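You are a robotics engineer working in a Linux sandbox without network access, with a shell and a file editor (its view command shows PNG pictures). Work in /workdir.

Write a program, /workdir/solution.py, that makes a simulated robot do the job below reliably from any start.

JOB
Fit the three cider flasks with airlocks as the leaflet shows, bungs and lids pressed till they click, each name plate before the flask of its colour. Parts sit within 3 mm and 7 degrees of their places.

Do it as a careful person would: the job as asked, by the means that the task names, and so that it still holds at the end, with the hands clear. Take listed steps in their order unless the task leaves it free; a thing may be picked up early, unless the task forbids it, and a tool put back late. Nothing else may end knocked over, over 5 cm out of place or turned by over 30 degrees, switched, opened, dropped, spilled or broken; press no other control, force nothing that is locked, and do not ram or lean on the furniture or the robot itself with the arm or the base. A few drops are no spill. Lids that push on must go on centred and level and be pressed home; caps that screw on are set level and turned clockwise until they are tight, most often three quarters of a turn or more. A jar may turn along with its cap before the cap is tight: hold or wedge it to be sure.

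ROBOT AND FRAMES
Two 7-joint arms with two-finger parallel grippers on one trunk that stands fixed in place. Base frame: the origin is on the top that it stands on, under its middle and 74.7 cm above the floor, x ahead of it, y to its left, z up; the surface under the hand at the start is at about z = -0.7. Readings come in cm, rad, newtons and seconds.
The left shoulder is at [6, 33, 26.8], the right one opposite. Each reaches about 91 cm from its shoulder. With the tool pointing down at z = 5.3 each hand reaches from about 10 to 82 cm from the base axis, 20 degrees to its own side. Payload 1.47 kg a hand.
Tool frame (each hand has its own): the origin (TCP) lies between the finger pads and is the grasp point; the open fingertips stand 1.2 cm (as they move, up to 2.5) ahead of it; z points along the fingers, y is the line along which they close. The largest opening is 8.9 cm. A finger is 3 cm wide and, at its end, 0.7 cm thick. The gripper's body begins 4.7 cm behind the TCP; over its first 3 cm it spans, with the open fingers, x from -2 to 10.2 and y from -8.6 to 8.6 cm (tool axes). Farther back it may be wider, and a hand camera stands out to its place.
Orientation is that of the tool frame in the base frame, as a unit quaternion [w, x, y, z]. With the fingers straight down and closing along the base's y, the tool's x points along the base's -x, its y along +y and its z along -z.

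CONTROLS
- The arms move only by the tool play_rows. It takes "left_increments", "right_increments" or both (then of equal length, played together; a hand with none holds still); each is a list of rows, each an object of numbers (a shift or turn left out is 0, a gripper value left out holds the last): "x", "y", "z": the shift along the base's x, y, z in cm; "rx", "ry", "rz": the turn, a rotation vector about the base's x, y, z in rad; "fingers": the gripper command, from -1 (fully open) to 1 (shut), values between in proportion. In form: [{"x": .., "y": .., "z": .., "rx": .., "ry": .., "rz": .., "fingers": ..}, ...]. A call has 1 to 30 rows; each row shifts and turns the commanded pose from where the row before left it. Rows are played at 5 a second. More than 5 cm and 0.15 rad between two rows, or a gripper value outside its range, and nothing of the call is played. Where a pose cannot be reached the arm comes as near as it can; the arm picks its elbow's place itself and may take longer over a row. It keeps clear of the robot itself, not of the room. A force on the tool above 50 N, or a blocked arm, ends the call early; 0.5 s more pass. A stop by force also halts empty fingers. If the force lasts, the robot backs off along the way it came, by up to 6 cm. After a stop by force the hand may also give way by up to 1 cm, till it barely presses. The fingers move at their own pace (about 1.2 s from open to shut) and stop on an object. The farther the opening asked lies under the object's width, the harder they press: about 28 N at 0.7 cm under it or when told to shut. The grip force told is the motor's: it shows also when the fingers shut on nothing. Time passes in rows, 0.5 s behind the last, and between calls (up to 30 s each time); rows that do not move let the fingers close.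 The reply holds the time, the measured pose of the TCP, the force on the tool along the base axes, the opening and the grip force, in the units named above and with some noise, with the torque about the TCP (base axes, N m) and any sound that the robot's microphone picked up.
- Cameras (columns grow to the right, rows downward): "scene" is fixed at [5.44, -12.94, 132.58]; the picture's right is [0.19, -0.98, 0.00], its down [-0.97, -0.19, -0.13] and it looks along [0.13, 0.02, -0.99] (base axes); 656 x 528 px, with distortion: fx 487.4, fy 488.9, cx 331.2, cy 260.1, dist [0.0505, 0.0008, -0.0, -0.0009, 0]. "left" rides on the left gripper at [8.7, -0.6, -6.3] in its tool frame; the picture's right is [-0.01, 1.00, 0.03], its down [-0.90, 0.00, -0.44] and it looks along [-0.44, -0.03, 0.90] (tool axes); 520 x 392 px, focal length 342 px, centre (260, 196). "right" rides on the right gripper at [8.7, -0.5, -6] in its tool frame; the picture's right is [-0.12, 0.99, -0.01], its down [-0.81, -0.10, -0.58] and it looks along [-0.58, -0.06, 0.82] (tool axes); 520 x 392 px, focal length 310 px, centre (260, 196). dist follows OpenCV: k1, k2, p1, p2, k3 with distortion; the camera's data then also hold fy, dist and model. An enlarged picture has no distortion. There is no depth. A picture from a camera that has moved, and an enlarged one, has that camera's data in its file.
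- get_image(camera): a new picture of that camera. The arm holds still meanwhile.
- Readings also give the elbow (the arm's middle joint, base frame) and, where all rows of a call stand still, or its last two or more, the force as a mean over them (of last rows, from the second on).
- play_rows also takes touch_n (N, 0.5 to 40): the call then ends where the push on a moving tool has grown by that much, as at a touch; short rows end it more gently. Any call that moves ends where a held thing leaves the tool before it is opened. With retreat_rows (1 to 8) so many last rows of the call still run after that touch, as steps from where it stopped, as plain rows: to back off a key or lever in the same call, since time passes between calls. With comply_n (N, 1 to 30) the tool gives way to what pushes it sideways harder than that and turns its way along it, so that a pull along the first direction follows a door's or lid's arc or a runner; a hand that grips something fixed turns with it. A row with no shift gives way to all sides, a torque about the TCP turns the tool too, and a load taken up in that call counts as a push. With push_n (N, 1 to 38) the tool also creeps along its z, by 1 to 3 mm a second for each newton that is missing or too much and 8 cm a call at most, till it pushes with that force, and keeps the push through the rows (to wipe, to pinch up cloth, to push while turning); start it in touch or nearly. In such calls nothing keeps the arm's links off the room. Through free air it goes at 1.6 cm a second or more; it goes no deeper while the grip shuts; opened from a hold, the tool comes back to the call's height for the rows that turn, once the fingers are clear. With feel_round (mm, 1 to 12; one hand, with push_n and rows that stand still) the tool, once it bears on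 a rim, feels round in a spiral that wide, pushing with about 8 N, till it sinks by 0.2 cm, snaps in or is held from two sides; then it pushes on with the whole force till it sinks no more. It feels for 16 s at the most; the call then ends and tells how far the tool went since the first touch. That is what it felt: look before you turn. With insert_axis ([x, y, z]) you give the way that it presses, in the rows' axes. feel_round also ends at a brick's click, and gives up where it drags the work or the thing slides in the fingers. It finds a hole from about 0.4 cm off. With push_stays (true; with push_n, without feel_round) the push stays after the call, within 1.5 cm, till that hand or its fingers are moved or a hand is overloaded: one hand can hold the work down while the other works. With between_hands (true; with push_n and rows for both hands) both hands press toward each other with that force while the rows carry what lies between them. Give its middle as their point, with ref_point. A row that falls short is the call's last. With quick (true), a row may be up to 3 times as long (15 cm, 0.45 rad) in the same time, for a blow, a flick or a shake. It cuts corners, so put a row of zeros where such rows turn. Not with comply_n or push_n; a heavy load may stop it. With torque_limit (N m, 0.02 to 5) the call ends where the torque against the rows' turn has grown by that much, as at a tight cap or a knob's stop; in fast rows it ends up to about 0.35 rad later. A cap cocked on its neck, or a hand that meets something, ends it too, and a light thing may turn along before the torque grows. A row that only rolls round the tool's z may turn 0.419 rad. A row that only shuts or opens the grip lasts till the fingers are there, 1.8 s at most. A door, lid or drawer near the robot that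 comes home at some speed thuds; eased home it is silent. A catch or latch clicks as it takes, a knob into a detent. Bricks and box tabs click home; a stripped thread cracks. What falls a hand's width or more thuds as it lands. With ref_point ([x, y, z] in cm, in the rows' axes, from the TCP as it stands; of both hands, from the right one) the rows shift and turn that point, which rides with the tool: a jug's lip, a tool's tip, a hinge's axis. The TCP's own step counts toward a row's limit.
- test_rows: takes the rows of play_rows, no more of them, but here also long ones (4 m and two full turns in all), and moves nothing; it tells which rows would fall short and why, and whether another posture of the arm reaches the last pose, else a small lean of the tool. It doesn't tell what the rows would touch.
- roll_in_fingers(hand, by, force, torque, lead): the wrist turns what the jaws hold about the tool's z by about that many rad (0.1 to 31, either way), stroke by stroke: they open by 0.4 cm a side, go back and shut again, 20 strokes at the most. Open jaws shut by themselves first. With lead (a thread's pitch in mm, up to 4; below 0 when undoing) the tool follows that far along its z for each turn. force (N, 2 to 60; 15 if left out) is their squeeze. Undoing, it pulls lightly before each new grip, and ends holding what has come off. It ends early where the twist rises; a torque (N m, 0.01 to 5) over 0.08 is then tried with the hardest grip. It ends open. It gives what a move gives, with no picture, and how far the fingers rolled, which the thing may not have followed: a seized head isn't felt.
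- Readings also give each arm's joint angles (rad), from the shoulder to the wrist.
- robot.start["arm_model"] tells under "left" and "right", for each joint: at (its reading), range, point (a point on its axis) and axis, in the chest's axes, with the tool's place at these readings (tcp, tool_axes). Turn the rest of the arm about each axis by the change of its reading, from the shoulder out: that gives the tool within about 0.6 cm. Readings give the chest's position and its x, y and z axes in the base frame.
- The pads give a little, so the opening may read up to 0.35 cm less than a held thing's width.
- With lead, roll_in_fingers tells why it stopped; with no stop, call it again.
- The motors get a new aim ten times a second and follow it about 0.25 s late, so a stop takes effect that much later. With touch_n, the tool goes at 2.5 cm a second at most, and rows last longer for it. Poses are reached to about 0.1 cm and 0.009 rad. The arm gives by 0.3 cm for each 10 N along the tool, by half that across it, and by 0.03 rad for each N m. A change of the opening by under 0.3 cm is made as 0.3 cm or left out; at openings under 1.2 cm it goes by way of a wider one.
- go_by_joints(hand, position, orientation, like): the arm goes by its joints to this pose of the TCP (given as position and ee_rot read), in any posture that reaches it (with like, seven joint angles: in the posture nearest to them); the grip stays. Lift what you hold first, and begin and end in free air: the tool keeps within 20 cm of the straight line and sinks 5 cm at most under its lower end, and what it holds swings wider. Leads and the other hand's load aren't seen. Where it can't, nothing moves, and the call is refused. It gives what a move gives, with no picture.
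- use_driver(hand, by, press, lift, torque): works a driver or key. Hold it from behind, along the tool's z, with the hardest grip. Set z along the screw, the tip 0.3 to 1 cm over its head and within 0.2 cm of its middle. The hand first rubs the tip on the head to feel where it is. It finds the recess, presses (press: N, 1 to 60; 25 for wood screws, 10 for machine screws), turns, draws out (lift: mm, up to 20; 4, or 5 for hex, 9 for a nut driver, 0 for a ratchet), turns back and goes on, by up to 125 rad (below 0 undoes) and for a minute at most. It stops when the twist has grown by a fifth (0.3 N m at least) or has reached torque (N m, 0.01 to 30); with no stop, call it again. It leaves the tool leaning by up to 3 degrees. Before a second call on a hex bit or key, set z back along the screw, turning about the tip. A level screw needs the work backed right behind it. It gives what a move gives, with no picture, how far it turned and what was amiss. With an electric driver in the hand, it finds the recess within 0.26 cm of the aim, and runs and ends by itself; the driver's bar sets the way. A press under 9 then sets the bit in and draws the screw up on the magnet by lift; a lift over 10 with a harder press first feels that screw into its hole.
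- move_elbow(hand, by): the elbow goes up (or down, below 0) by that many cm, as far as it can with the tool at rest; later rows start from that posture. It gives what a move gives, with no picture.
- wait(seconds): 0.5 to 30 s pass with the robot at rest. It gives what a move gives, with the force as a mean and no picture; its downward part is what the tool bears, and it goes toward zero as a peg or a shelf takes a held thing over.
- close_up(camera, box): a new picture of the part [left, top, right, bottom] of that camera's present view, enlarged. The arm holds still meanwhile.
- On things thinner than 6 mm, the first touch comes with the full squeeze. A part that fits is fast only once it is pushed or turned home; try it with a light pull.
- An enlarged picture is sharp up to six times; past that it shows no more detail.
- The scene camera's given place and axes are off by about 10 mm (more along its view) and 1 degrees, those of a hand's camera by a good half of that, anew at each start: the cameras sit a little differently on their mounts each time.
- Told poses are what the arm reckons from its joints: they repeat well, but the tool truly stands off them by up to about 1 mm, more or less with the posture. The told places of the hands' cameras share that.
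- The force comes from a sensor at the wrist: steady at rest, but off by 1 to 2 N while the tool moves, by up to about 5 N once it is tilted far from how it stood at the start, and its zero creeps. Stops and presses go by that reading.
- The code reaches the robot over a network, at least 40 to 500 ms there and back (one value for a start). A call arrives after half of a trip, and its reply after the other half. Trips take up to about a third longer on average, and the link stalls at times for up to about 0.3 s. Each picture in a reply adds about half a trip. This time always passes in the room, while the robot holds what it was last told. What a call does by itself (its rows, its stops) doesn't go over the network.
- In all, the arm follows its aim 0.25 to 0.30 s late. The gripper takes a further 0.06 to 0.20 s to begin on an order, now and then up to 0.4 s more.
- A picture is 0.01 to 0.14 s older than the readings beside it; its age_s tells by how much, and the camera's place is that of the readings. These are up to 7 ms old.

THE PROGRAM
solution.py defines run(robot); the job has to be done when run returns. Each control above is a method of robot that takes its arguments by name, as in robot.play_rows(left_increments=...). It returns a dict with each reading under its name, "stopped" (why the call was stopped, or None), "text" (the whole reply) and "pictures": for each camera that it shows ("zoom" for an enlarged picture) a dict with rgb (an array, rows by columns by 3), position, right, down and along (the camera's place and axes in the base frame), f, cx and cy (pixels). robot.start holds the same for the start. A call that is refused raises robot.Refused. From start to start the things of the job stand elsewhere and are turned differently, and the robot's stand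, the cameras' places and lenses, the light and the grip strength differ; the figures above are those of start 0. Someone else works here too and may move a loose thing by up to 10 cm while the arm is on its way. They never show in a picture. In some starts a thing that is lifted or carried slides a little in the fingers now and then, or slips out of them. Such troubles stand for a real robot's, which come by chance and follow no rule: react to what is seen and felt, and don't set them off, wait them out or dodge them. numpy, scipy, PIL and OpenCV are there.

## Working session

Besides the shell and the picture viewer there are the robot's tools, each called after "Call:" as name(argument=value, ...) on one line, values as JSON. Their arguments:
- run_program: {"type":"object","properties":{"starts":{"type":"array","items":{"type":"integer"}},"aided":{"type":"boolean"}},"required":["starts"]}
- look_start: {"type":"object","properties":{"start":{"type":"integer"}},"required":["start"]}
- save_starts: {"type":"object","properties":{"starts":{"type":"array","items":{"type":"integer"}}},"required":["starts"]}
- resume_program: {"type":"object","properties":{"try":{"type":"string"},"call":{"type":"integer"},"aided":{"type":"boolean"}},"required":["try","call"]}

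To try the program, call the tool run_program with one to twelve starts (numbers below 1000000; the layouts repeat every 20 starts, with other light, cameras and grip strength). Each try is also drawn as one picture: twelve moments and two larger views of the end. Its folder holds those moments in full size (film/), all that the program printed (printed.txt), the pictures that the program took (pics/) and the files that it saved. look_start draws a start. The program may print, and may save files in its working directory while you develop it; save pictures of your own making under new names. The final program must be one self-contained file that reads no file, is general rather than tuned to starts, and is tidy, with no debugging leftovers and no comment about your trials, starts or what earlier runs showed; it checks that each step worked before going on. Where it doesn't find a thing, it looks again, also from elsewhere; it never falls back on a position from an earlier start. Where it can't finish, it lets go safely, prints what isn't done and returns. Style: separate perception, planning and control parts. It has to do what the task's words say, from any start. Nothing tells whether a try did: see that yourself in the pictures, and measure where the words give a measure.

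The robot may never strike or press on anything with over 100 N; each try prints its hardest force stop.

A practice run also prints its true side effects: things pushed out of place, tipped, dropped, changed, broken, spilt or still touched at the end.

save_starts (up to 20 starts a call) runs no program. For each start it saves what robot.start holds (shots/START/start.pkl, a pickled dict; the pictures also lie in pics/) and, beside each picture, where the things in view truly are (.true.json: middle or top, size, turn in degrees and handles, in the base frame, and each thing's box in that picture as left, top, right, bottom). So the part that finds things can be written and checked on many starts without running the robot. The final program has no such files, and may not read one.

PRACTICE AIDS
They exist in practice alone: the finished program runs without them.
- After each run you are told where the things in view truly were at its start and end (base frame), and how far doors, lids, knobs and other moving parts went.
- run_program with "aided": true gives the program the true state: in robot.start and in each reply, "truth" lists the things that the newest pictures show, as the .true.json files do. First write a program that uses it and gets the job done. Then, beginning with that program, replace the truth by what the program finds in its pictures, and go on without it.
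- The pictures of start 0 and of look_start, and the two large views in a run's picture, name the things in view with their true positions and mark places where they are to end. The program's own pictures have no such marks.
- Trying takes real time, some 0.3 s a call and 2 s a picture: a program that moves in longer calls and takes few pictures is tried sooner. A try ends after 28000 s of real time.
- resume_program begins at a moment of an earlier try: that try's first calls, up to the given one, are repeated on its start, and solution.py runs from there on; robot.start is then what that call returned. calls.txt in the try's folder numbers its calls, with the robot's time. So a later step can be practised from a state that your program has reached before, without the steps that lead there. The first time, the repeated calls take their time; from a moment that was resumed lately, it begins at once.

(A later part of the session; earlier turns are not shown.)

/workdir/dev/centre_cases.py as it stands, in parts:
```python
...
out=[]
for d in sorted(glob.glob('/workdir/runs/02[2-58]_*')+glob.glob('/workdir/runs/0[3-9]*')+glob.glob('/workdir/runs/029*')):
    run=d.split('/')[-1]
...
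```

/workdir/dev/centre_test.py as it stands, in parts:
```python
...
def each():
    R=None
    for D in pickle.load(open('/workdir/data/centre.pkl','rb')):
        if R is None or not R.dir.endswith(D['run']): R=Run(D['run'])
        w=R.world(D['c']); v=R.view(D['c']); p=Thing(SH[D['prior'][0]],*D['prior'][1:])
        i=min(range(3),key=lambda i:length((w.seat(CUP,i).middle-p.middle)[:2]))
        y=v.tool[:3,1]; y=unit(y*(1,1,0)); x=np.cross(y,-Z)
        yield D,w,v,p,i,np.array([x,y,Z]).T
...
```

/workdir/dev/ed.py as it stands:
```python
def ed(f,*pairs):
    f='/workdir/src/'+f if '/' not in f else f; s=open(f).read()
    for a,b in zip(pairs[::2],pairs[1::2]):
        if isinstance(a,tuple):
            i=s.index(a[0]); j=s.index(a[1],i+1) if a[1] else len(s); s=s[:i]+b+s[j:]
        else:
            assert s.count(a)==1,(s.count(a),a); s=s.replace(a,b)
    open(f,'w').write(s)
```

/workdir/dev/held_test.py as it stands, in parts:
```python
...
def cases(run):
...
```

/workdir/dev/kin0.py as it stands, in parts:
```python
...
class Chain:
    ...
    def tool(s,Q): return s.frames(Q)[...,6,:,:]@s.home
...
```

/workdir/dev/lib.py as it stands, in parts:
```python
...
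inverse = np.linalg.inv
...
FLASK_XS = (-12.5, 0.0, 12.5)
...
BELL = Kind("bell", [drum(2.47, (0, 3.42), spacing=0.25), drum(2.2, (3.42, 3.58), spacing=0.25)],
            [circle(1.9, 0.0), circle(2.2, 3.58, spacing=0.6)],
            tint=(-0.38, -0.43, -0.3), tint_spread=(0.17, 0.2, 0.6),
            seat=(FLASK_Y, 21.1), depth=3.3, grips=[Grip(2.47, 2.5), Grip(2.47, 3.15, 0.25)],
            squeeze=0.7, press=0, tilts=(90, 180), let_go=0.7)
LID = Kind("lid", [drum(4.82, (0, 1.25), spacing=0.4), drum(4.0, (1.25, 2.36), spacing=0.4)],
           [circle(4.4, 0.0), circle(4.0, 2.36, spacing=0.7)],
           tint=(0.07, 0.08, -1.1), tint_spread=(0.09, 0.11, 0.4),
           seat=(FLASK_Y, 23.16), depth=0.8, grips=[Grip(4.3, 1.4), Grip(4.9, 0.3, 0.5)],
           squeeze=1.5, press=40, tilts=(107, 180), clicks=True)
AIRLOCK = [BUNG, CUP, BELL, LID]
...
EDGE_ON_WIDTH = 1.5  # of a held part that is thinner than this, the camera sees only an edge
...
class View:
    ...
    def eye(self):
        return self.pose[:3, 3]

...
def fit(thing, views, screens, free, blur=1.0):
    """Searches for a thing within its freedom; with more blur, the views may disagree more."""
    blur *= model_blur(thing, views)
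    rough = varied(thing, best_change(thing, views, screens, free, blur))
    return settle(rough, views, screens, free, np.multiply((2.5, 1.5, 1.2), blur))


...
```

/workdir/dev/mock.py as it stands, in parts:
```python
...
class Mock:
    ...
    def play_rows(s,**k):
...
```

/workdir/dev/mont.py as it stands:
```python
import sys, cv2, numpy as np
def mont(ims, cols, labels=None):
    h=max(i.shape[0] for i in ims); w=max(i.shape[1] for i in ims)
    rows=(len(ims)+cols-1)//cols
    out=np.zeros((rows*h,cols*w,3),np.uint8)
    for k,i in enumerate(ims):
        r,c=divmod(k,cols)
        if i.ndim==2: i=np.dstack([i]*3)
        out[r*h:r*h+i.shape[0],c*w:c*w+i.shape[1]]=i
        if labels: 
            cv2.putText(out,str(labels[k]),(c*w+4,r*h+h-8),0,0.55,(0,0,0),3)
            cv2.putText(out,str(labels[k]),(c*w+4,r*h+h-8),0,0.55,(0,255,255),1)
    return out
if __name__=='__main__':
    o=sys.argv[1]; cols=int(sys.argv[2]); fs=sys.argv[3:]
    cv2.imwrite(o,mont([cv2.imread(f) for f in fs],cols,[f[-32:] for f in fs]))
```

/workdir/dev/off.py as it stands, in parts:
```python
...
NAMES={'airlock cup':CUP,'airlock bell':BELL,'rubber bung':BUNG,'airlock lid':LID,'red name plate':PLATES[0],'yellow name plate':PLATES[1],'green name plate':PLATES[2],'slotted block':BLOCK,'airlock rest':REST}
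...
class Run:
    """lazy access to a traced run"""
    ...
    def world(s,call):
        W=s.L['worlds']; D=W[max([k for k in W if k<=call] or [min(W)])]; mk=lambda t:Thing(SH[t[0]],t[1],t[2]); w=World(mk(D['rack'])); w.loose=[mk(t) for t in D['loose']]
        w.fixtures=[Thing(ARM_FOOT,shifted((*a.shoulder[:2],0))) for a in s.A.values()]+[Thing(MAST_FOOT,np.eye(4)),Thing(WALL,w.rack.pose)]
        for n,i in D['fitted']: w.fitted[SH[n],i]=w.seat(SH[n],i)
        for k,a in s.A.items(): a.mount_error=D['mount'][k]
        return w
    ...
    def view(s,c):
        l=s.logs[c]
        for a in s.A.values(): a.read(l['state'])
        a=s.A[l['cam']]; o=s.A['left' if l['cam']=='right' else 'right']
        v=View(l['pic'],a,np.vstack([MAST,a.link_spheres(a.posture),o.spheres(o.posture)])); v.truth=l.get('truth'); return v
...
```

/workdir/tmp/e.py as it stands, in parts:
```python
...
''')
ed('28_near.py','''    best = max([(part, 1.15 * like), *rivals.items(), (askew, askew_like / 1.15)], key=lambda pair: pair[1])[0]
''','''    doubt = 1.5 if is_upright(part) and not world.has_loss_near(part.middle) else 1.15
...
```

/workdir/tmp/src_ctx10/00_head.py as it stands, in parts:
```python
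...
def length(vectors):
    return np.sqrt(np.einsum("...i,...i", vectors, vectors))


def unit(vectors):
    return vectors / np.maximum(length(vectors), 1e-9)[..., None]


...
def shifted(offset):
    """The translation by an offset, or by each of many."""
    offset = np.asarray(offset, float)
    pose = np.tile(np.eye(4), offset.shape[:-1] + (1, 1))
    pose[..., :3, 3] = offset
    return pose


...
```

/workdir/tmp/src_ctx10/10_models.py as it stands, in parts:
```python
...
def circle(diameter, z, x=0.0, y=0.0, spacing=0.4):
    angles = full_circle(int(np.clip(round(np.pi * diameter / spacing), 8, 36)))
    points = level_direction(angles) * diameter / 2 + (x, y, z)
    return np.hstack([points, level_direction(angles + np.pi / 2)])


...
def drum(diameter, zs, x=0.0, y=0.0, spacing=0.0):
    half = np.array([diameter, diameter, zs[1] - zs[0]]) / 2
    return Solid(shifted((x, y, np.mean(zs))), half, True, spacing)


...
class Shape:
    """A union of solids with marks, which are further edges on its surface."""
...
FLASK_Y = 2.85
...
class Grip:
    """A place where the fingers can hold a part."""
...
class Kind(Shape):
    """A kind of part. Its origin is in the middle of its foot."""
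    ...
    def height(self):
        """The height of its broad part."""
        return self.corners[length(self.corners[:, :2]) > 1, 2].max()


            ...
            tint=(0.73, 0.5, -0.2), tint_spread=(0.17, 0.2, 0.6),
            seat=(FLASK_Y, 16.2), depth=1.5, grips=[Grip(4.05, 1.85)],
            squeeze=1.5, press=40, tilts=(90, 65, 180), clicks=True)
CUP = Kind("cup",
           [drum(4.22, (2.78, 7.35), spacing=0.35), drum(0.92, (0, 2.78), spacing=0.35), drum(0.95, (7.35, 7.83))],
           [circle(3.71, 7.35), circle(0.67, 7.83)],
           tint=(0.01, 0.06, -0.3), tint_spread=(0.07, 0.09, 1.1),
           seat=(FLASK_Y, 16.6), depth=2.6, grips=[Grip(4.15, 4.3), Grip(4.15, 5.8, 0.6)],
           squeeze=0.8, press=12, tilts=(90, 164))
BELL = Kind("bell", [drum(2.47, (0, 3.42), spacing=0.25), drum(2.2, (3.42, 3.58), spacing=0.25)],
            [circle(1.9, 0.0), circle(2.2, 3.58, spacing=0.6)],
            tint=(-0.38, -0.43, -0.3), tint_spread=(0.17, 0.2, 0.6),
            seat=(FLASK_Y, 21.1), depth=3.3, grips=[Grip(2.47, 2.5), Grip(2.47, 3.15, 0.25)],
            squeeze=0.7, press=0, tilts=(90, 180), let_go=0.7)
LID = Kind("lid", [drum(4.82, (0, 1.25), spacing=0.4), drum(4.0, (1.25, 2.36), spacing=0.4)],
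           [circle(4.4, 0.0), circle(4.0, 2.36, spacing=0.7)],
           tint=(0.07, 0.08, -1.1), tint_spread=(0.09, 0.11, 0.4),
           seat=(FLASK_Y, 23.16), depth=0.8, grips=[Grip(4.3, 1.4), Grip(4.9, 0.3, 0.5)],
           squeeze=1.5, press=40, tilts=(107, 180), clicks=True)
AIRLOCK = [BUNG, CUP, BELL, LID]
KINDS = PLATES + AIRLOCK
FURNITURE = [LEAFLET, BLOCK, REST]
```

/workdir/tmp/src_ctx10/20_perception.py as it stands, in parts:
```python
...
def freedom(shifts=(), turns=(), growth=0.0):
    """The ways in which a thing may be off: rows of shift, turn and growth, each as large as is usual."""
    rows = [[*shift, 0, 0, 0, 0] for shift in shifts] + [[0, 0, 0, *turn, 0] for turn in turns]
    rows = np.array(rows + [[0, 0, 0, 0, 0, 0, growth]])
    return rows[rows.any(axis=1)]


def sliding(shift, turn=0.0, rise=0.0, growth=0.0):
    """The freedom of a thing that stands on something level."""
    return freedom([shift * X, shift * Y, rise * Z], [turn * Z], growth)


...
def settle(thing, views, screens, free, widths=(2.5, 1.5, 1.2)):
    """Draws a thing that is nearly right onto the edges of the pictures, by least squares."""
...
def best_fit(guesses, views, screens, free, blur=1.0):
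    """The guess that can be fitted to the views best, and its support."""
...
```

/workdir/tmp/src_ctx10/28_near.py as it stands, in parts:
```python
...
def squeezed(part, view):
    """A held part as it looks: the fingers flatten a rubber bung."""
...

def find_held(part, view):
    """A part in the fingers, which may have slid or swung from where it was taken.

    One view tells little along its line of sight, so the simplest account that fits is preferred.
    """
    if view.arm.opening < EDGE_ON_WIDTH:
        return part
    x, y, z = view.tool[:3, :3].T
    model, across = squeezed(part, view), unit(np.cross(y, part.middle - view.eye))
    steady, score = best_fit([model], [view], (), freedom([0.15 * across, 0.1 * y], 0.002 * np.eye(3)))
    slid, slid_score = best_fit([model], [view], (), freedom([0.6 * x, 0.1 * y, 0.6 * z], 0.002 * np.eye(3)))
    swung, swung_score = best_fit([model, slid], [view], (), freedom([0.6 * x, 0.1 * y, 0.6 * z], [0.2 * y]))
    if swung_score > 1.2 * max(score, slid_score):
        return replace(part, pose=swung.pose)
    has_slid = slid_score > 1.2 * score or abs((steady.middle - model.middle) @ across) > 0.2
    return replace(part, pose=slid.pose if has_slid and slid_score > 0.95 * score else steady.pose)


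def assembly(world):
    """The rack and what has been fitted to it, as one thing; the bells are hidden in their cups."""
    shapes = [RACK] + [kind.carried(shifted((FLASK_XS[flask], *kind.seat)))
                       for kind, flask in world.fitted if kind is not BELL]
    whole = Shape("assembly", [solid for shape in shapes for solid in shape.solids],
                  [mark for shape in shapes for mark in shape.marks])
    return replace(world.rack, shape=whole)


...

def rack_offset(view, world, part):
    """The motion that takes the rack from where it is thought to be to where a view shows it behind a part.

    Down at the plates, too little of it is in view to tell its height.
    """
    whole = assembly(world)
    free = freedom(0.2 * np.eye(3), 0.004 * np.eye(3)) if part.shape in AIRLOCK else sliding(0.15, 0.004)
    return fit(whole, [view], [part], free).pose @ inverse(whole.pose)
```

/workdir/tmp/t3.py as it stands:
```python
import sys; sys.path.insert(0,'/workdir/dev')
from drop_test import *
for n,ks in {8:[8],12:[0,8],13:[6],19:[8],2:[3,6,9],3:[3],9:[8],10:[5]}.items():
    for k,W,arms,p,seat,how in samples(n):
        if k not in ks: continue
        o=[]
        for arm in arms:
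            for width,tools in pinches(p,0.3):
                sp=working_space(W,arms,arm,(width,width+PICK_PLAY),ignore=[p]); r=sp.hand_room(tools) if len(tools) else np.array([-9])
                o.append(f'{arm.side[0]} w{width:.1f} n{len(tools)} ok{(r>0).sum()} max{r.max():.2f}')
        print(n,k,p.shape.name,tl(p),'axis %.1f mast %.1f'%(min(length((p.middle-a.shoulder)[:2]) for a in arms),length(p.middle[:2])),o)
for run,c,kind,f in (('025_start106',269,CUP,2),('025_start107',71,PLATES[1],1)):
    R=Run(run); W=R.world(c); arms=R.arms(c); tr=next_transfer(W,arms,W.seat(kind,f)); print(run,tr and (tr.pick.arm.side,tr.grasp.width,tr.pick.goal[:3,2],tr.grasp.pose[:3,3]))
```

```bash
cd /workdir
cd dev; cat > t4.py <<'E'
from off import *
from held_test import cases
np.set_printoptions(precision=3,formatter={'float':lambda x:'%+.3f'%x})
L2=Shape('lid',[drum(4.82,(0,1.24),spacing=.3),drum(3.95,(1.24,2.33),spacing=.3),drum(3.65,(2.33,2.48))],[circle(3.65,2.48),circle(4.82,1.24),circle(3.95,1.24),circle(3.95,2.33)])
B2=Shape('bell',[drum(2.47,(0,3.37),spacing=.2),drum(2.17,(3.37,3.58))],[circle(2.17,3.58,spacing=.2)])
res={}
for d in sorted(glob.glob('/workdir/runs/02[2-58]_*')):
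    for c,w,v,p,t,slide in cases(d.split('/')[-1]):
        if p.shape not in AIRLOCK: continue
        y=unit(v.tool[:3,1]*(1,1,0)); A=np.array([np.cross(y,-Z),y,Z]).T
        h=find_held(p,v); m=replace(h,shape={LID:L2,BELL:B2}.get(p.shape,squeezed(h,v).shape)); f=settle(m,[v],(),freedom(.3*np.eye(3)),(2.5,1.5,1.2,1.0))
        ray=unit(t-v.eye); ac=np.cross(y,ray); e=f.middle-t
        res.setdefault(p.shape.name,[]).append(np.r_[(h.middle-t)@A,e@A,e@ac,e@ray])
for k,e in res.items(): e=np.array(e); print(k,len(e),'now/free/across,ray',e.mean(0),'\n       sd',e.std(0))
E
python t4.py
```

```text
bung 39 now/free/across,ray [-0.035 -0.004 +0.023 -0.067 -0.003 -0.001 -0.046 +0.049] 
       sd [+0.079 +0.063 +0.057 +0.083 +0.061 +0.085 +0.065 +0.099]
cup 32 now/free/across,ray [-0.096 +0.011 +0.030 -0.126 +0.010 -0.011 -0.092 +0.092] 
       sd [+0.071 +0.065 +0.047 +0.074 +0.066 +0.076 +0.072 +0.071]
bell 37 now/free/across,ray [-0.065 -0.004 -0.006 -0.037 -0.004 +0.025 -0.038 +0.000] 
       sd [+0.068 +0.054 +0.050 +0.051 +0.054 +0.084 +0.059 +0.082]
lid 36 now/free/across,ray [-0.000 -0.005 -0.056 +0.007 -0.003 +0.014 -0.006 -0.017] 
       sd [+0.083 +0.059 +0.050 +0.050 +0.056 +0.078 +0.070 +0.059]
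```

```bash
cd /workdir/dev; cat > t5.py <<'E'
from off import *
np.set_printoptions(precision=3)
res={}
for d in sorted(glob.glob('/workdir/runs/02[2-58]_*')):
    R=Run(d.split('/')[-1]); s=R.world(999).rack.scale; lo={}; hi={}; feet=[]
    for c,l in R.logs.items():
        for t in l['truth'] or []:
            if NAMES.get(t['name']) in AIRLOCK and t['tilt']<2:
                if t['foot_top_z'][0]<.15: lo.setdefault(t['name'],[]).append(t['centre'][2]); feet.append(t['foot_top_z'][0])
                elif t['foot_top_z'][0]>12: hi.setdefault(t['name'],[]).append(t['centre'][2])
                res.setdefault('size '+t['name'],{})[d]=np.array(t['size'])/s
    for k in hi: res.setdefault(k,{})[d]=(np.median(hi[k])-np.median(lo[k]))/s
    res.setdefault('table',{})[d]=R.world(999).table-np.median(feet)
for k,e in res.items(): e=np.array(list(e.values())); print(k,np.median(e,0).round(3),e.mean(0).round(3),e.std(0).round(3))
E
python t5.py; grep -n "CUP\|LID\|BELL" ../src/2[57]*.py ../src/[34]*.py
```

```text
size airlock cup [4.204 4.204 7.835] [4.201 4.201 7.837] [0.029 0.029 0.027]
size airlock bell [2.493 2.493 3.631] [2.497 2.497 3.628] [0.025 0.025 0.036]
size rubber bung [4.204 3.993 3.02 ] [4.201 3.996 3.008] [0.029 0.031 0.031]
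size airlock lid [4.985 4.985 2.482] [4.986 4.986 2.474] [0.023 0.023 0.026]
rubber bung 16.294 16.287 0.056
airlock cup 16.697 16.687 0.044
airlock bell 21.191 21.186 0.039
airlock lid 23.313 23.378 0.245
table 0.021 0.023 0.038
../src/27_parts.py:90:        colours = sampled(view.rgb, view.project(bell.to_world(rings + BELL.height * (facing > 0) * Z)))
../src/27_parts.py:98:    if part.shape is BELL:
../src/27_parts.py:173:    for kind in sorted(kinds, key=lambda kind: (not kind.is_round, kind is CUP)):
```

```bash
cd /workdir; cat src/27_parts.py
```

```text
# ======================================================================================
# Perception: finding the parts
# ======================================================================================

LEAST_LIKENESS = 0.2
GOOD_LIKENESS = 0.38
SURE_LIKENESS = 0.52
MOUTH_DARKNESS = 0.5  # how much darker than its rim the mouth of a bell is at least


def on_bench(view, world):
    """The pixels that show where a part can lie, or one that is not known yet."""
    rays = view.rays
    spots = view.eye + rays * ((world.table + 1 - view.eye[2]) / np.minimum(rays[..., 2:], -0.05))
    inside = world.over_bench(spots)
    tall = [thing for thing in world.screens() if thing.shape not in (BLOCK, REST, RACK)]
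    return inside & view.uncovered([*tall, replace(world.rack, shape=Shape("flasks", RACK.solids[1:]))])


def colour_chances(view, world):
    """For each kind, the chance that a pixel has its colour and not that of the wood or of anything else."""
    def odds(tint, spread):
        return np.exp(-0.5 * length((tints - np.float32(tint)) / np.float32(spread)) ** 2)

    if not view.chances:
        tints, bench = view.tints, on_bench(view, world)
        wood = np.median(tints[bench] if bench.mean() > 0.02 else tints.reshape(-1, 3), axis=0)
        against = odds(wood, (0.07, 0.1, 0.45)) + 0.02
        view.chances = {kind: 1 - against / (against + odds(kind.tint + wood * Z, kind.tint_spread)) for kind in KINDS}
    return view.chances


def likeness(part, views, world):
    """How well the views agree with a part's edges and colour, from 0 to 1."""
    inside, beside = [[0.0]], [[0.0]]
    for view in views:
        chances, seen = colour_chances(view, world)[part.shape], view.uncovered([])
        rim = int(view.zoom(part)) + 2
        inside.append(chances[seen & view.silhouette([part])])
        beside.append(chances[seen & view.silhouette([part], rim) & ~view.silhouette([part], 1)])
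    colour = np.concatenate(inside).mean() * ramp(np.concatenate(beside).mean(), 1.1, 0.3)
    return support(part, views, world.things()) * np.sqrt(colour)


def likely_spots(kind, views, masks, world):
    """Places over the bench where the views show a patch of a kind's colour."""
    frame, cells = shifted(MAP_CORNER + (world.table + 0.6 * kind.height) * Z), tuple(2 * MAP_SIZE)
    patches, weights = [], []
    for view, mask in zip(views, masks):
        plan = view.seen_from_above(colour_chances(view, world)[kind] * mask, frame, cells, 0.5)
        patches.append(np.maximum(cv2.GaussianBlur(plan, (0, 0), 3.0) - 1.5 * cv2.blur(plan, (25, 25)), 0))
        weights.append(view.seen_from_above(mask, frame, cells, 0.5))
    scores = mean_of_views(patches, weights) + 0.3 * np.max(patches, axis=0) - 0.04
    return [carried(frame, (column / 2, row / 2, 0)) for row, column in peaks_of(scores, 12, 9)]


def attitudes(kind):
    """The ways in which a part can rest, in groups that differ in tilt; the upright ones come first."""
    if not kind.is_round:
        return [turned(Z, full_circle(9) / 2), turned(Z, full_circle(3) / 4) @ turned(X, -np.pi / 2)]
    return [turned(Z, full_circle(10 if tilt % 180 else 1)) @ turned(X, -np.radians(tilt)) for tilt in (0, *kind.tilts)]


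def best_views(thing, views, world, share=0.6):
    """The three sharpest views that show a good share of a thing."""
    views = sorted(views, key=lambda view: -view.zoom(thing))
    showing = (view for view in views
               if view.shows(thing.corners).any() and share_shown(thing, [view], world.things()) > share)
    return list(itertools.islice(showing, 3))


def name_upright(plate, views):
    """A fallen plate, turned about its middle so that its name reads the right way up."""
    face = np.mgrid[-1.9:2:0.1, 0:1, -1.9:2:0.1].reshape(3, -1).T
    ink = np.zeros(len(face))
    for view in views:
        points = plate.to_world(face + plate.shape.middle + np.copysign(0.4, plate.to_local(view.eye)[1]) * Y)
        colours = sampled(view.rgb, view.project(points)[None])[0]
        ink += length(colours - np.median(colours, axis=0))
    spins = turned(Y, full_circle(4))
    heights = face @ spins[:, :3, 2].T + plate.shape.middle[2]
    return turned_over(plate, spins[np.argmax(ink @ ramp(np.abs(heights - NAME_HEIGHT), 0.9, 0.3))])


def mouth_at_foot(bell, views):
    """A bell, turned end for end if that puts its foot where the views show its dark mouth."""
    rings, evidence = np.multiply.outer((0.4, 1.1), level_direction(full_circle(16))), 0.0
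    for view in views:
        facing = unit(view.eye - bell.middle) @ bell.pose[:3, 2]
        colours = sampled(view.rgb, view.project(bell.to_world(rings + BELL.height * (facing > 0) * Z)))
        middle, rim = np.median(tints_of(colours)[..., 2], axis=1)
        evidence += facing * ramp(abs(facing), 0.2, 0.5) * (rim - middle - MOUTH_DARKNESS)
    return turned_over(bell, turned(X, np.pi)) if evidence > 0 else bell


def right_way_round(part, views):
    """Settles which end of a part is which, where its outline does not tell."""
    if part.shape is BELL:
        return mouth_at_foot(part, views)
    return part if part.shape.is_round or is_upright(part) else name_upright(part, views)


def accounts(kind, spot, views, world):
    """For each tilt at which a part can rest, the one that best fits the views near a spot, and its likeness."""
    size = world.rack.scale
    views = best_views(resting(kind, size, np.eye(4), world.floor_at(spot), spot), views, world)
    for group in attitudes(kind) if views else ():
        in_block = not kind.is_round and group[0, 2, 2] > 0.5
        floors = {world.table + BLOCK_FLOOR} if in_block else {world.table, world.floor_at(spot)}
        guesses = [resting(kind, size, attitude, floor, spot) for attitude in group for floor in floors]
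        part, _ = best_fit(guesses, views, world.things(), sliding(0.9, 0.2 if len(group) > 1 else 0.0))
        if share_shown(part, views, world.things()) > 0.5:
            part = right_way_round(part, views)
            yield part, likeness(part, views, world)


def propped_up(guesses, views, world):
    """The best account of a part that lies askew on something or leans against it, and its likeness.

    Its height is left as guessed unless there are several views.
    """
    rise = 0.8 * (len(views) > 1)
    raised = [replace(guess, pose=shifted(height * Z) @ guess.pose) for guess in guesses for height in {0, 2 * rise}]
    part, _ = best_fit(raised, views, world.things(), freedom([0.8 * X, 0.8 * Y, rise * Z], 0.25 * np.eye(3)))
    part = right_way_round(part, views)
    return part, likeness(part, views, world) * (part.corners[:, 2].min() > world.table - 0.4)


def part_at(kind, spot, views, world):
    """The part of a kind that the views show near a spot, and its likeness.

    In doubt it stands upright, unless something has gone missing nearby.
    """
    may_have_fallen = world.has_loss_near(spot)
    best, score, guesses = None, 0.0, []
    for part, like in accounts(kind, spot, views, world):
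        guesses.append(part)
        if like > (1.3 if best and is_upright(best) and not may_have_fallen else 1.0) * score:
            best, score = part, like
        if score > SURE_LIKENESS and not may_have_fallen:
            break
    if may_have_fallen and LEAST_LIKENESS / 2 < score < SURE_LIKENESS:
        views = best_views(best, views, world)
        part, like = propped_up(guesses, views, world) if len(views) > 1 else (None, 0.0)
        if like > max(1.3 * score, GOOD_LIKENESS):
            return part, like
    return best, score


def parts_at_seats(kind, views, world):
    """The parts of a kind that lie on seats over which something has been lost, each with its likeness."""
    found = {}
    for flask in range(len(FLASK_XS)):
        seat = world.seat(kind, flask)
        if (kind, flask) not in world.fitted and any(length((seat.middle - loss)[:2]) < 6 for loss in world.losses):
            if seen := best_views(seat, views, world, 0.4):
                part, like = propped_up([seat], seen, world)
                found |= {part: like} if like > LEAST_LIKENESS else {}
    return found


def explained(part, others, views):
    """Whether most of what the views show of a part is accounted for by others."""
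    bodies = [view.silhouette([part]) for view in views]
    shared = sum((body & view.silhouette(others)).sum() for body, view in zip(bodies, views))
    return shared >= 0.45 * np.sum(bodies)


def find_parts(kinds, views, world):
    """The parts of some kinds that the views show besides the known ones, each with its likeness, the surest first."""
    masks = [on_bench(view, world) for view in views]
    found, kept = {}, {}
    for kind in sorted(kinds, key=lambda kind: (not kind.is_round, kind is CUP)):
        found |= parts_at_seats(kind, views, world)
        for spot in likely_spots(kind, views, masks, world):
            if not any(like > SURE_LIKENESS and length(part.middle - spot) < 2.5 for part, like in found.items()):
                part, like = part_at(kind, spot, views, world)
                if like > LEAST_LIKENESS:
                    found[part] = like
    for part in sorted(found, key=found.get, reverse=True):
        if not explained(part, [*kept, *world.parts(*KINDS)], best_views(part, views, world, 0.4)):
            kept[part] = found[part]
    return kept


def furniture_guesses(shape, views, world):
    """Poses in which the leaflet, the block or the rest might stand."""
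    size, screens = world.rack.scale, world.screens()
    if shape is BLOCK:
        return [Thing(BLOCK, shifted((world.table - plate.pose[2, 3]) * Z) @ plate.pose @ shifted(slot * size * X), size)
                for plate in world.parts(*PLATES) if is_upright(plate) for slot in BLOCK_SLOTS]
    masks = [view.uncovered(screens) for view in views]
    if shape is LEAFLET:
        model = resting(LEAFLET, 1.0, world.rack.pose, world.table)
        guesses = outline_matches(model, views, masks, np.radians(np.arange(-30, 31, 3)))
    else:
        models = [resting(REST, size, turned(X, roll), world.table) for roll in (0, np.pi / 2)]
        guesses = itertools.chain(*zip(*(outline_matches(model, views, masks) for model in models)))
    return [guess for guess in guesses if world.over_bench(0.7 * guess.corners + 0.3 * guess.middle).all()][:10]


def find_furniture(shape, views, world):
    """The best match for the leaflet, the block or the rest, with its likeness; a single sight counts less."""
    found = {}
    for guess in furniture_guesses(shape, views, world):
        if seen := best_views(guess, views, world, 0.3 if shape is LEAFLET else 0.5):
            thing, score = best_fit([guess], seen, world.screens(), sliding(1.2, 0.05, 0.1, 0.04 * (shape is LEAFLET)), 1.5)
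            if all(other.distance(thing.corners).min() > -1 and thing.distance(other.corners).min() > -1 for other in world.screens()):
                found[thing] = score * (0.7 if shape is LEAFLET or len(seen) == 1 else 1.0)
    return dict(sorted(found.items(), key=lambda pair: -pair[1])[:1])


def take_stock(world, views):
    """Adds to the world what the views surely show. Returns the doubtful things, the likeliest first."""
    found = {}
    for shapes in ([LEAFLET], KINDS, [BLOCK], [REST]):
        if wanted := [shape for shape in shapes if world.missing(shape)]:
            found |= find_parts(wanted, views, world) if shapes is KINDS else find_furniture(*wanted, views, world)
            world.admit([thing for thing, like in found.items() if like > GOOD_LIKENESS])
    return [thing for thing in sorted(found, key=found.get, reverse=True) if found[thing] <= GOOD_LIKENESS]
```

```bash
cd /workdir/dev; python - <<'E'
from ed import ed
ed('10_models.py',"seat=(FLASK_Y, 16.2), depth=1.5","seat=(FLASK_Y, 16.28), depth=1.45",
("CUP = Kind(","AIRLOCK = ["),'''CUP = Kind("cup",
           [drum(4.2, (2.86, 7.42), spacing=0.35), drum(0.92, (0, 2.86), spacing=0.35), drum(1.0, (7.42, 7.84))],
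           [circle(3.69, 7.42), circle(0.67, 7.84)],
           tint=(0.01, 0.06, -0.3), tint_spread=(0.07, 0.09, 1.1),
           seat=(FLASK_Y, 16.68), depth=2.6, grips=[Grip(4.15, 4.3), Grip(4.15, 5.8, 0.6)],
           squeeze=0.8, press=12, tilts=(90, 164))
BELL = Kind("bell", [drum(2.5, (0, 3.42), spacing=0.25), drum(2.2, (3.42, 3.63))],
            [circle(1.9, 0.0), circle(2.2, 3.63, spacing=0.2)],
            tint=(-0.38, -0.43, -0.3), tint_spread=(0.17, 0.2, 0.6),
            seat=(FLASK_Y, 21.18), depth=3.3, grips=[Grip(2.47, 2.5), Grip(2.47, 3.15, 0.25)],
            squeeze=0.7, press=0, tilts=(90, 180), let_go=0.7)
LID = Kind("lid",
           [drum(4.84, (0, 1.24), spacing=0.4), drum(3.97, (1.24, 2.34), spacing=0.4), drum(3.67, (2.34, 2.49))],
           [circle(4.4, 0.0), circle(3.67, 2.49)],
           tint=(0.07, 0.08, -1.1), tint_spread=(0.09, 0.11, 0.4),
           seat=(FLASK_Y, 23.3), depth=0.8, grips=[Grip(4.3, 1.4), Grip(4.9, 0.3, 0.5)],
           squeeze=1.5, press=40, tilts=(107, 180), clicks=True)
''')
ed('28_near.py',("def find_held","def assembly"),'''def find_held(part, view):
    """A part in the fingers, which may have slid or swung from where it was taken.

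    The simplest account that fits is preferred. The size of a hard round part tells its distance, too.
    """
    if view.arm.opening < EDGE_ON_WIDTH:
        return part
    x, y, z = view.tool[:3, :3].T
    model, across = squeezed(part, view), unit(np.cross(y, part.middle - view.eye))
    steady, score = best_fit([model], [view], (), freedom([0.15 * across, 0.1 * y], 0.002 * np.eye(3)))
    slid, slid_score = best_fit([model], [view], (), freedom([0.6 * x, 0.1 * y, 0.6 * z], 0.002 * np.eye(3)))
    swung, swung_score = best_fit([model, slid], [view], (), freedom([0.6 * x, 0.1 * y, 0.6 * z], [0.2 * y]))
    has_slid = slid_score > 1.2 * score or abs((steady.middle - model.middle) @ across) > 0.2
    held = slid if has_slid and slid_score > 0.95 * score else steady
    held = swung if swung_score > 1.2 * max(score, slid_score) else held
    if part.shape in (CUP, BELL, LID):
        held = settle(held, [view], (), freedom(0.3 * np.eye(3)), (2.5, 1.5, 1.2, 1.0))
    return replace(part, pose=held.pose)


''')
E
python build.py; python centre_test.py | tail -50
```

```text
2418 lines
110 406 lid r tilt  0 held [-0.00 +0.04 -0.03] cup [-0.04 +0.02 -0.03] diff [+0.04 +0.02 +0.00] 
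110 431 lid l tilt  0 held [-0.07 -0.01 -0.05] cup [-0.04 +0.02 -0.05] diff [-0.03 -0.03 +0.01] 
110 473 lid l tilt 14 held [-0.12 -0.08 -0.09] cup [-0.16 -0.07 -0.12] diff [+0.04 -0.01 +0.02] 
112 529 bel r tilt  0 held [-0.13 -0.01 -0.08] cup [-0.07 -0.04 +0.01] diff [-0.05 +0.03 -0.09] *
112 553 bel r tilt  0 held [-0.16 +0.00 -0.08] cup [-0.16 -0.08 -0.02] diff [+0.00 +0.09 -0.06] *
112 577 lid r tilt  0 held [-0.09 -0.01 -0.03] cup [-0.07 -0.04 -0.01] diff [-0.02 +0.03 -0.02] 
104 307 bel r tilt  0 held [-0.11 +0.01 -0.18] cup [-0.09 +0.06 -0.12] diff [-0.02 -0.05 -0.05] *
104 331 bel r tilt  0 held [-0.13 +0.06 -0.22] cup [-0.07 -0.02 -0.13] diff [-0.06 +0.08 -0.09] **
104 360 bel r tilt  0 held [-0.11 -0.00 -0.19] cup [+0.03 -0.04 -0.03] diff [-0.14 +0.04 -0.16] **
104 384 lid r tilt  0 held [-0.02 +0.01 -0.14] cup [+0.06 +0.05 +0.01] diff [-0.08 -0.04 -0.14] *
104 407 lid r tilt 14 held [-0.06 +0.05 -0.10] cup [-0.06 +0.05 -0.12] diff [+0.00 +0.00 +0.01] 
104 430 lid r tilt  0 held [-0.05 +0.03 -0.18] cup [-0.02 +0.02 -0.11] diff [-0.03 +0.01 -0.07] 
106 285 bel r tilt  0 held [-0.09 +0.02 +0.05] cup [-0.02 -0.03 +0.04] diff [-0.07 +0.06 +0.01] *
106 309 bel r tilt 14 held [-0.20 +0.03 -0.07] cup [-0.08 +0.02 +0.08] diff [-0.12 +0.01 -0.15] **
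106 333 lid r tilt  0 held [-0.06 +0.01 +0.10] cup [-0.11 +0.04 -0.08] diff [+0.05 -0.04 +0.18] *
106 356 lid r tilt  0 held [-0.06 +0.04 +0.06] cup [-0.05 +0.02 +0.07] diff [-0.01 +0.03 -0.00] 
107 305 bel r tilt  0 held [-0.12 +0.05 -0.09] cup [+0.03 +0.02 +0.00] diff [-0.16 +0.04 -0.10] ***
107 329 bel r tilt 14 held [-0.17 -0.03 -0.03] cup [-0.05 -0.03 +0.12] diff [-0.12 -0.00 -0.15] **
107 353 bel r tilt  0 held [-0.14 -0.03 -0.07] cup [-0.11 -0.02 +0.04] diff [-0.03 -0.00 -0.11] 
107 377 lid r tilt  0 held [-0.04 -0.03 -0.02] cup [-0.07 -0.07 -0.05] diff [+0.03 +0.03 +0.03] 
107 400 lid r tilt  0 held [-0.03 -0.03 -0.02] cup [-0.06 -0.04 -0.05] diff [+0.02 +0.00 +0.03] 
107 423 lid r tilt  0 held [-0.04 -0.04 -0.02] cup [-0.02 -0.01 -0.00] diff [-0.01 -0.03 -0.02] 
108 417 bel r tilt 14 held [-0.27 +0.07 -0.16] cup [-0.14 +0.04 -0.07] diff [-0.13 +0.03 -0.09] **
108 441 bel r tilt  0 held [-0.21 +0.10 -0.16] cup [-0.16 +0.12 -0.06] diff [-0.05 -0.02 -0.10] *
108 465 bel r tilt  0 held [-0.22 +0.09 -0.19] cup [-0.23 +0.08 -0.15] diff [+0.02 +0.01 -0.04] 
108 489 lid r tilt  0 held [-0.15 +0.03 -0.11] cup [-0.06 +0.07 -0.13] diff [-0.09 -0.04 +0.02] *
108 512 lid r tilt  0 held [-0.09 +0.07 -0.06] cup [-0.16 +0.06 -0.12] diff [+0.07 +0.01 +0.06] *
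108 537 lid r tilt  0 held [-0.14 +0.08 -0.13] cup [-0.04 +0.09 -0.04] diff [-0.10 -0.01 -0.09] **
109 283 bel r tilt  0 held [-0.16 -0.03 -0.18] cup [-0.10 -0.05 +0.00] diff [-0.06 +0.03 -0.18] *
109 309 bel l tilt  0 held [-0.21 -0.00 +0.07] cup [-0.15 -0.03 +0.11] diff [-0.06 +0.02 -0.04] *
109 335 bel r tilt  0 held [-0.15 -0.06 -0.15] cup [-0.09 -0.04 -0.01] diff [-0.06 -0.02 -0.14] *
109 359 lid r tilt  0 held [-0.01 -0.07 -0.12] cup [-0.09 -0.07 -0.05] diff [+0.08 -0.00 -0.08] *
109 382 lid r tilt  0 held [-0.08 -0.06 -0.12] cup [-0.09 -0.10 -0.09] diff [+0.02 +0.04 -0.03] 
109 405 lid r tilt  0 held [-0.05 -0.05 -0.12] cup [-0.05 -0.00 -0.07] diff [+0.01 -0.04 -0.06] 
111 389 bel l tilt 45 held [-0.01 -0.00 +0.01] cup [-0.05 +0.05 -0.01] diff [+0.04 -0.06 +0.02] *
111 415 bel r tilt 14 held [-0.11 -0.03 -0.10] cup [-0.09 -0.07 +0.04] diff [-0.02 +0.04 -0.14] 
111 439 bel r tilt 15 held [-0.15 -0.06 -0.19] cup [-0.11 -0.04 -0.08] diff [-0.04 -0.02 -0.11] 
111 463 lid r tilt  0 held [-0.08 -0.01 +0.01] cup [-0.12 +0.01 -0.01] diff [+0.04 -0.02 +0.02] 
111 486 lid r tilt  0 held [-0.11 -0.00 -0.04] cup [-0.11 +0.03 -0.00] diff [-0.00 -0.03 -0.04] 
111 511 lid l tilt 15 held [-0.10 -0.01 -0.03] cup [-0.06 +0.01 +0.12] diff [-0.05 -0.01 -0.15] 
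113 338 bel l tilt  0 held [-0.05 -0.01 -0.12] cup [-0.09 +0.00 -0.13] diff [+0.04 -0.02 +0.00] 
113 362 bel l tilt  0 held [-0.08 -0.01 -0.15] cup [-0.14 +0.02 -0.12] diff [+0.05 -0.03 -0.03] *
113 386 bel l tilt  0 held [-0.10 -0.02 -0.14] cup [-0.07 -0.01 -0.15] diff [-0.03 -0.01 +0.00] 
113 427 lid l tilt  0 held [-0.01 +0.00 -0.09] cup [+0.00 -0.05 -0.22] diff [-0.01 +0.06 +0.13] *
113 450 lid l tilt  0 held [-0.00 -0.01 -0.12] cup [+0.09 -0.08 -0.07] diff [-0.09 +0.07 -0.06] **
113 475 lid l tilt  0 held [+0.02 +0.01 -0.10] cup [-0.04 -0.06 -0.17] diff [+0.07 +0.06 +0.07] *
lid mean [-0.05 -0.01 -0.04 -0.05 -0.01 -0.03 +0.00 +0.01 -0.01] 
    sd [+0.05 +0.04 +0.07 +0.05 +0.05 +0.08 +0.05 +0.04 +0.06] rms 0.059
bell mean [-0.14 -0.00 -0.09 -0.08 -0.00 -0.01 -0.05 -0.00 -0.08] 
    sd [+0.05 +0.04 +0.07 +0.06 +0.04 +0.07 +0.06 +0.04 +0.06] rms 0.088
```

```bash
cd /workdir/dev; python - <<'E'
from ed import ed
ed('10_models.py',"[drum(2.5, (0, 3.42), spacing=0.25), drum(2.2, (3.42, 3.63))]","[drum(2.485, (0, 3.39), spacing=0.25), drum(2.18, (3.39, 3.6))]","circle(2.2, 3.63, spacing=0.2)","circle(2.18, 3.6, spacing=0.2)")
E
python build.py; cat > t3.py <<'E'
from centre_test import *
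np.set_printoptions(precision=3,formatter={'float':lambda x:'%+.3f'%x})
res={}
m0=list(CUP.marks)
for D,w,v,p,i,A in each():
    held=find_held(p,v); seat=w.seat(CUP,i); C={}; W=(2.5,1.5,1.2,1.0)
    for tag,marks in (('a',m0),('b',m0+[circle(4.2,7.42)]),('c',m0+[circle(4.2,7.42),circle(1.0,7.84,spacing=.15)])):
        CUP.marks=marks; cup=replace(seat,pose=rack_offset(v,w,held)@seat.pose); C[tag]=cup
        C[tag+'flat']=settle(cup,[v],[held],sliding(.1),W); C[tag+'free']=settle(cup,[v],[held],sliding(.2,0,.2),W)
        C[tag+'fix']=settle(replace(cup,pose=shifted(Z*(seat.middle-cup.middle))@cup.pose),[v],[held],sliding(.2),W)
    res.setdefault(p.shape.name,[]).append({a:(held.middle-D['held']-c.middle+D['cup'])@A for a,c in C.items()})
for k,r in res.items():
    for a in r[0]: e=np.array([x[a] for x in r]); print(k,'%-6s'%a,e.mean(0),e.std(0),'max %.2f'%abs(e[:,0]-e[:,0].mean()).max())
E
python t3.py
```

```text
2418 lines
bell a      [+0.004 +0.000 -0.006] [+0.056 +0.041 +0.058] max 0.12
bell aflat  [+0.002 +0.001 -0.006] [+0.051 +0.038 +0.058] max 0.11
bell afree  [-0.028 +0.001 -0.096] [+0.057 +0.038 +0.063] max 0.11
bell afix   [-0.011 +0.001 -0.048] [+0.046 +0.038 +0.061] max 0.09
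bell b      [+0.006 +0.000 -0.009] [+0.055 +0.041 +0.057] max 0.12
bell bflat  [+0.005 +0.000 -0.009] [+0.051 +0.038 +0.057] max 0.11
bell bfree  [-0.022 +0.001 -0.087] [+0.057 +0.038 +0.061] max 0.11
bell bfix   [-0.009 +0.001 -0.048] [+0.045 +0.038 +0.061] max 0.09
bell c      [+0.008 +0.000 -0.006] [+0.055 +0.041 +0.058] max 0.11
bell cflat  [+0.007 +0.000 -0.006] [+0.051 +0.038 +0.058] max 0.11
bell cfree  [-0.022 +0.001 -0.088] [+0.057 +0.038 +0.063] max 0.11
bell cfix   [-0.008 +0.000 -0.048] [+0.045 +0.038 +0.061] max 0.09
lid a      [+0.001 +0.005 -0.009] [+0.046 +0.036 +0.064] max 0.10
lid aflat  [-0.002 +0.007 -0.009] [+0.040 +0.037 +0.064] max 0.10
lid afree  [-0.025 +0.008 -0.071] [+0.043 +0.037 +0.060] max 0.10
lid afix   [-0.022 +0.007 -0.065] [+0.039 +0.036 +0.060] max 0.09
lid b      [+0.005 +0.005 -0.023] [+0.047 +0.036 +0.064] max 0.10
lid bflat  [+0.006 +0.007 -0.023] [+0.044 +0.037 +0.064] max 0.10
lid bfree  [-0.037 +0.007 -0.116] [+0.043 +0.037 +0.065] max 0.10
lid bfix   [-0.013 +0.007 -0.065] [+0.040 +0.036 +0.060] max 0.08
lid c      [+0.005 +0.005 -0.022] [+0.046 +0.036 +0.065] max 0.10
lid cflat  [+0.006 +0.007 -0.022] [+0.043 +0.036 +0.065] max 0.10
lid cfree  [-0.037 +0.007 -0.116] [+0.043 +0.037 +0.065] max 0.10
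lid cfix   [-0.013 +0.007 -0.065] [+0.040 +0.036 +0.060] max 0.08
```

```bash
cd /workdir/dev; python - <<'E'
from ed import ed
ed('28_near.py',("def rack_offset",None),'''def rack_offset(view, world, part):
    """The motion that takes the rack from where it is thought to be to where a view shows it behind a part.

    For a bell or a lid, only its cup counts. Down at the plates, too little is in view to tell the height.
    """
    if part.shape in (BELL, LID):
        cups = [world.seat(CUP, flask) for flask in range(len(FLASK_XS))]
        landmark, free = min(cups, key=lambda cup: length(cup.middle - part.middle)), sliding(0.2)
    else:
        landmark = assembly(world)
        free = freedom(0.2 * np.eye(3), 0.004 * np.eye(3)) if part.shape in AIRLOCK else sliding(0.15, 0.004)
    return fit(landmark, [view], [part], free).pose @ inverse(landmark.pose)


''')
E
python build.py; python centre_test.py | grep '\*\*\|mean\|sd'
```

```text
2422 lines
102 494 lid r tilt 14 held [-0.03 +0.02 +0.05] cup [-0.04 -0.09 +0.06] diff [+0.00 +0.11 -0.00] **
108 489 lid r tilt  0 held [-0.15 +0.03 -0.11] cup [-0.03 +0.08 -0.03] diff [-0.11 -0.05 -0.08] **
108 537 lid r tilt  0 held [-0.14 +0.08 -0.13] cup [-0.03 +0.10 -0.03] diff [-0.11 -0.02 -0.10] **
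113 450 lid l tilt  0 held [-0.00 -0.01 -0.12] cup [+0.08 -0.08 -0.03] diff [-0.08 +0.07 -0.09] **
lid mean [-0.05 -0.01 -0.04 -0.03 -0.01 +0.03 -0.02 +0.01 -0.07] 
    sd [+0.05 +0.04 +0.07 +0.06 +0.06 +0.04 +0.04 +0.04 +0.06] rms 0.059
bell mean [-0.08 -0.00 -0.02 -0.07 -0.00 +0.03 -0.01 +0.00 -0.05] 
    sd [+0.04 +0.04 +0.07 +0.05 +0.04 +0.04 +0.04 +0.04 +0.06] rms 0.06
```

```bash
cd /workdir; sed -i 's/FLASK_Y, 16.28)/FLASK_Y, 16.26)/; s/FLASK_Y, 16.68)/FLASK_Y, 16.66)/; s/FLASK_Y, 21.18)/FLASK_Y, 21.16)/; s/FLASK_Y, 23.3)/FLASK_Y, 23.28)/' src/10_models.py
cat > dev/x_fling.py <<'E'
import numpy as np, signal
def run(robot):
    signal.alarm(900)
    np.set_printoptions(formatter={'float':lambda x:'%+.2f'%x})
    S={'c':np.array(robot.start['left_position'] if 'left_position' in robot.start else robot.wait(seconds=.5)['left_position'])}
    def play(d,n=1,z=0,**k):
        d=np.array(d,float); S['c']=S['c']+d; d=d/n
        r=robot.play_rows(left_increments=[dict(x=float(d[0]),y=float(d[1]),z=float(d[2]))]*n+[{}]*z,**k); return np.array(r['left_position'])-S['c']
    def wait(t): return np.array(robot.wait(seconds=t)['left_position'])-S['c']
    play((0,0,3)); g=np.random.default_rng(1)
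    for i in range(6):
        play((0,0,9),3)
        print('far',play((0,0,-7),3),'wait',wait(1),'corr',play((*g.normal(size=2)*.1,0)),'down',play((0,0,-1.5),6,touch_n=4),'zero',play((0,0,0),2),'zero',play((0,0,0),5),'last',play((0,0,-.5),2,touch_n=4),flush=True)
    for i in range(2):
        play((0,0,2)); print(*[play((0,0,-.25),touch_n=4) for _ in range(8)])
E
cp dev/x_fling.py solution.py
```

```text
(no output)
```

Call:
resume_program(try="028_start113", call=473, aided=true)

```text
start 113: the program ran to its end; ended at 811 s after 67 calls; force stops 0; side effects: tf lid is still touched; picture: runs/032_start113/film.png
truly, at the start (base frame, cm): airlock cup middle [36.1, 51.3, 3.8], turned 108.0 degrees; airlock bell middle [28.9, -30.7, 1.6], turned -175.0 degrees; red name plate middle [33.9, -17.9, 2.7], turned 96.0 degrees; airlock cup middle [51.7, 58.1, 3.8], turned 65.0 degrees; airlock bell middle [17.7, 68.7, 1.6], turned 80.0 degrees; yellow name plate middle [34.7, -26.1, 2.7], turned -84.0 degrees; airlock cup middle [47.7, 68.8, 3.8], turned -50.0 degrees; airlock bell middle [49.2, 26.3, 1.6], turned -25.0 degrees; green name plate middle [33.1, -9.8, 2.7], turned -84.0 degrees; rubber bung middle [49.8, 8.4, 1.3], turned -134.0 degrees; airlock lid middle [40.2, 59.0, 1.0], turned -90.0 degrees; rubber bung middle [47.6, -9.1, 1.3], turned -79.0 degrees; airlock lid middle [46.9, -23.3, 1.0], turned 109.0 degrees; rubber bung middle [41.0, 66.8, 1.3], turned 124.0 degrees; airlock lid middle [58.4, 42.6, 1.0], turned 172.0 degrees; airlock rest middle [27.8, 57.8, 1.2], turned -93.0 degrees
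truly, at the end (base frame, cm): airlock cup middle [35.0, 10.2, 21.3], turned 37.0 degrees; airlock bell middle [35.0, 10.3, 23.8], turned -143.0 degrees; red name plate middle [22.8, 35.6, 2.6], turned 95.0 degrees; airlock cup middle [33.1, 36.3, 21.3], turned 39.0 degrees; airlock bell middle [33.9, 23.3, 23.8], turned -12.0 degrees; yellow name plate middle [23.8, 22.5, 2.6], turned -86.0 degrees; airlock cup middle [34.0, 23.3, 21.3], turned -104.0 degrees; green name plate middle [24.7, 9.5, 2.6], turned -86.0 degrees; rubber bung middle [33.1, 36.4, 18.3], turned -100.0 degrees; airlock lid middle [33.2, 54.8, 1.0], turned -47.0 degrees; rubber bung middle [35.0, 10.2, 18.3], turned -78.0 degrees; airlock lid middle [35.1, 10.3, 30.3], turned 129.0 degrees; rubber bung middle [34.1, 23.3, 18.3], turned 49.0 degrees; airlock lid middle [33.1, 36.3, 25.4], turned 155.0 degrees; slotted block middle [33.9, -17.9, 0.5], turned -84.0 degrees
far [+0.00 +0.03 +0.04] wait [+0.00 +0.01 +0.07] corr [-0.03 -0.07 +0.07] down [-0.00 -0.04 +0.07] zero [-0.00 -0.03 +0.08] zero [-0.00 -0.03 +0.07] last [-0.02 -0.05 +0.02]
far [+0.01 -0.01 +0.05] wait [+0.01 -0.01 +0.08] corr [-0.02 -0.05 +0.09] down [-0.01 -0.06 +0.07] zero [-0.01 -0.06 +0.08] zero [-0.01 -0.06 +0.08] last [-0.02 -0.07 +0.08]
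far [-0.06 +0.04 +0.10] wait [-0.06 +0.03 +0.11] corr [+0.02 -0.05 +0.10] down [+0.01 -0.02 +0.08] zero [+0.01 -0.02 +0.10] zero [+0.01 -0.02 +0.10] last [+0.01 -0.03 +0.07]
far [+0.05 -0.05 +0.07] wait [+0.04 -0.03 +0.06] corr [+0.02 -0.00 +0.07] down [+0.01 -0.02 +0.10] zero [+0.01 -0.01 +0.11] zero [+0.01 -0.01 +0.11] last [-0.00 -0.03 +0.10]
far [+0.04 -0.01 +0.05] wait [+0.04 -0.01 +0.08] corr [-0.00 -0.04 +0.08] down [-0.00 -0.01 +0.11] zero [-0.00 -0.01 +0.12] zero [-0.00 -0.01 +0.12] last [-0.01 -0.04 +0.11]
far [+0.02 -0.01 +0.09] wait [+0.02 -0.00 +0.10] corr [+0.02 -0.06 +0.10] down [-0.02 -0.03 +0.08] zero [-0.02 -0.03 +0.09] zero [-0.02 -0.03 +0.09] last [-0.02 -0.01 +0.10]
[+0.01 -0.04 +0.11] [-0.01 -0.03 +0.09] [-0.01 -0.04 +0.17] [-0.01 -0.02 +0.09] [-0.02 -0.04 +0.13] [-0.04 -0.01 +0.12] [-0.02 -0.03 +0.13] [-0.03 +0.00 +0.09]
[-0.07 +0.00 +0.15] [-0.06 -0.01 +0.06] [-0.06 -0.02 +0.12] [-0.06 -0.03 +0.14] [-0.03 -0.03 +0.13] [-0.02 -0.05 +0.15] [-0.01 -0.05 +0.14] [-0.02 -0.05 +0.10]
```

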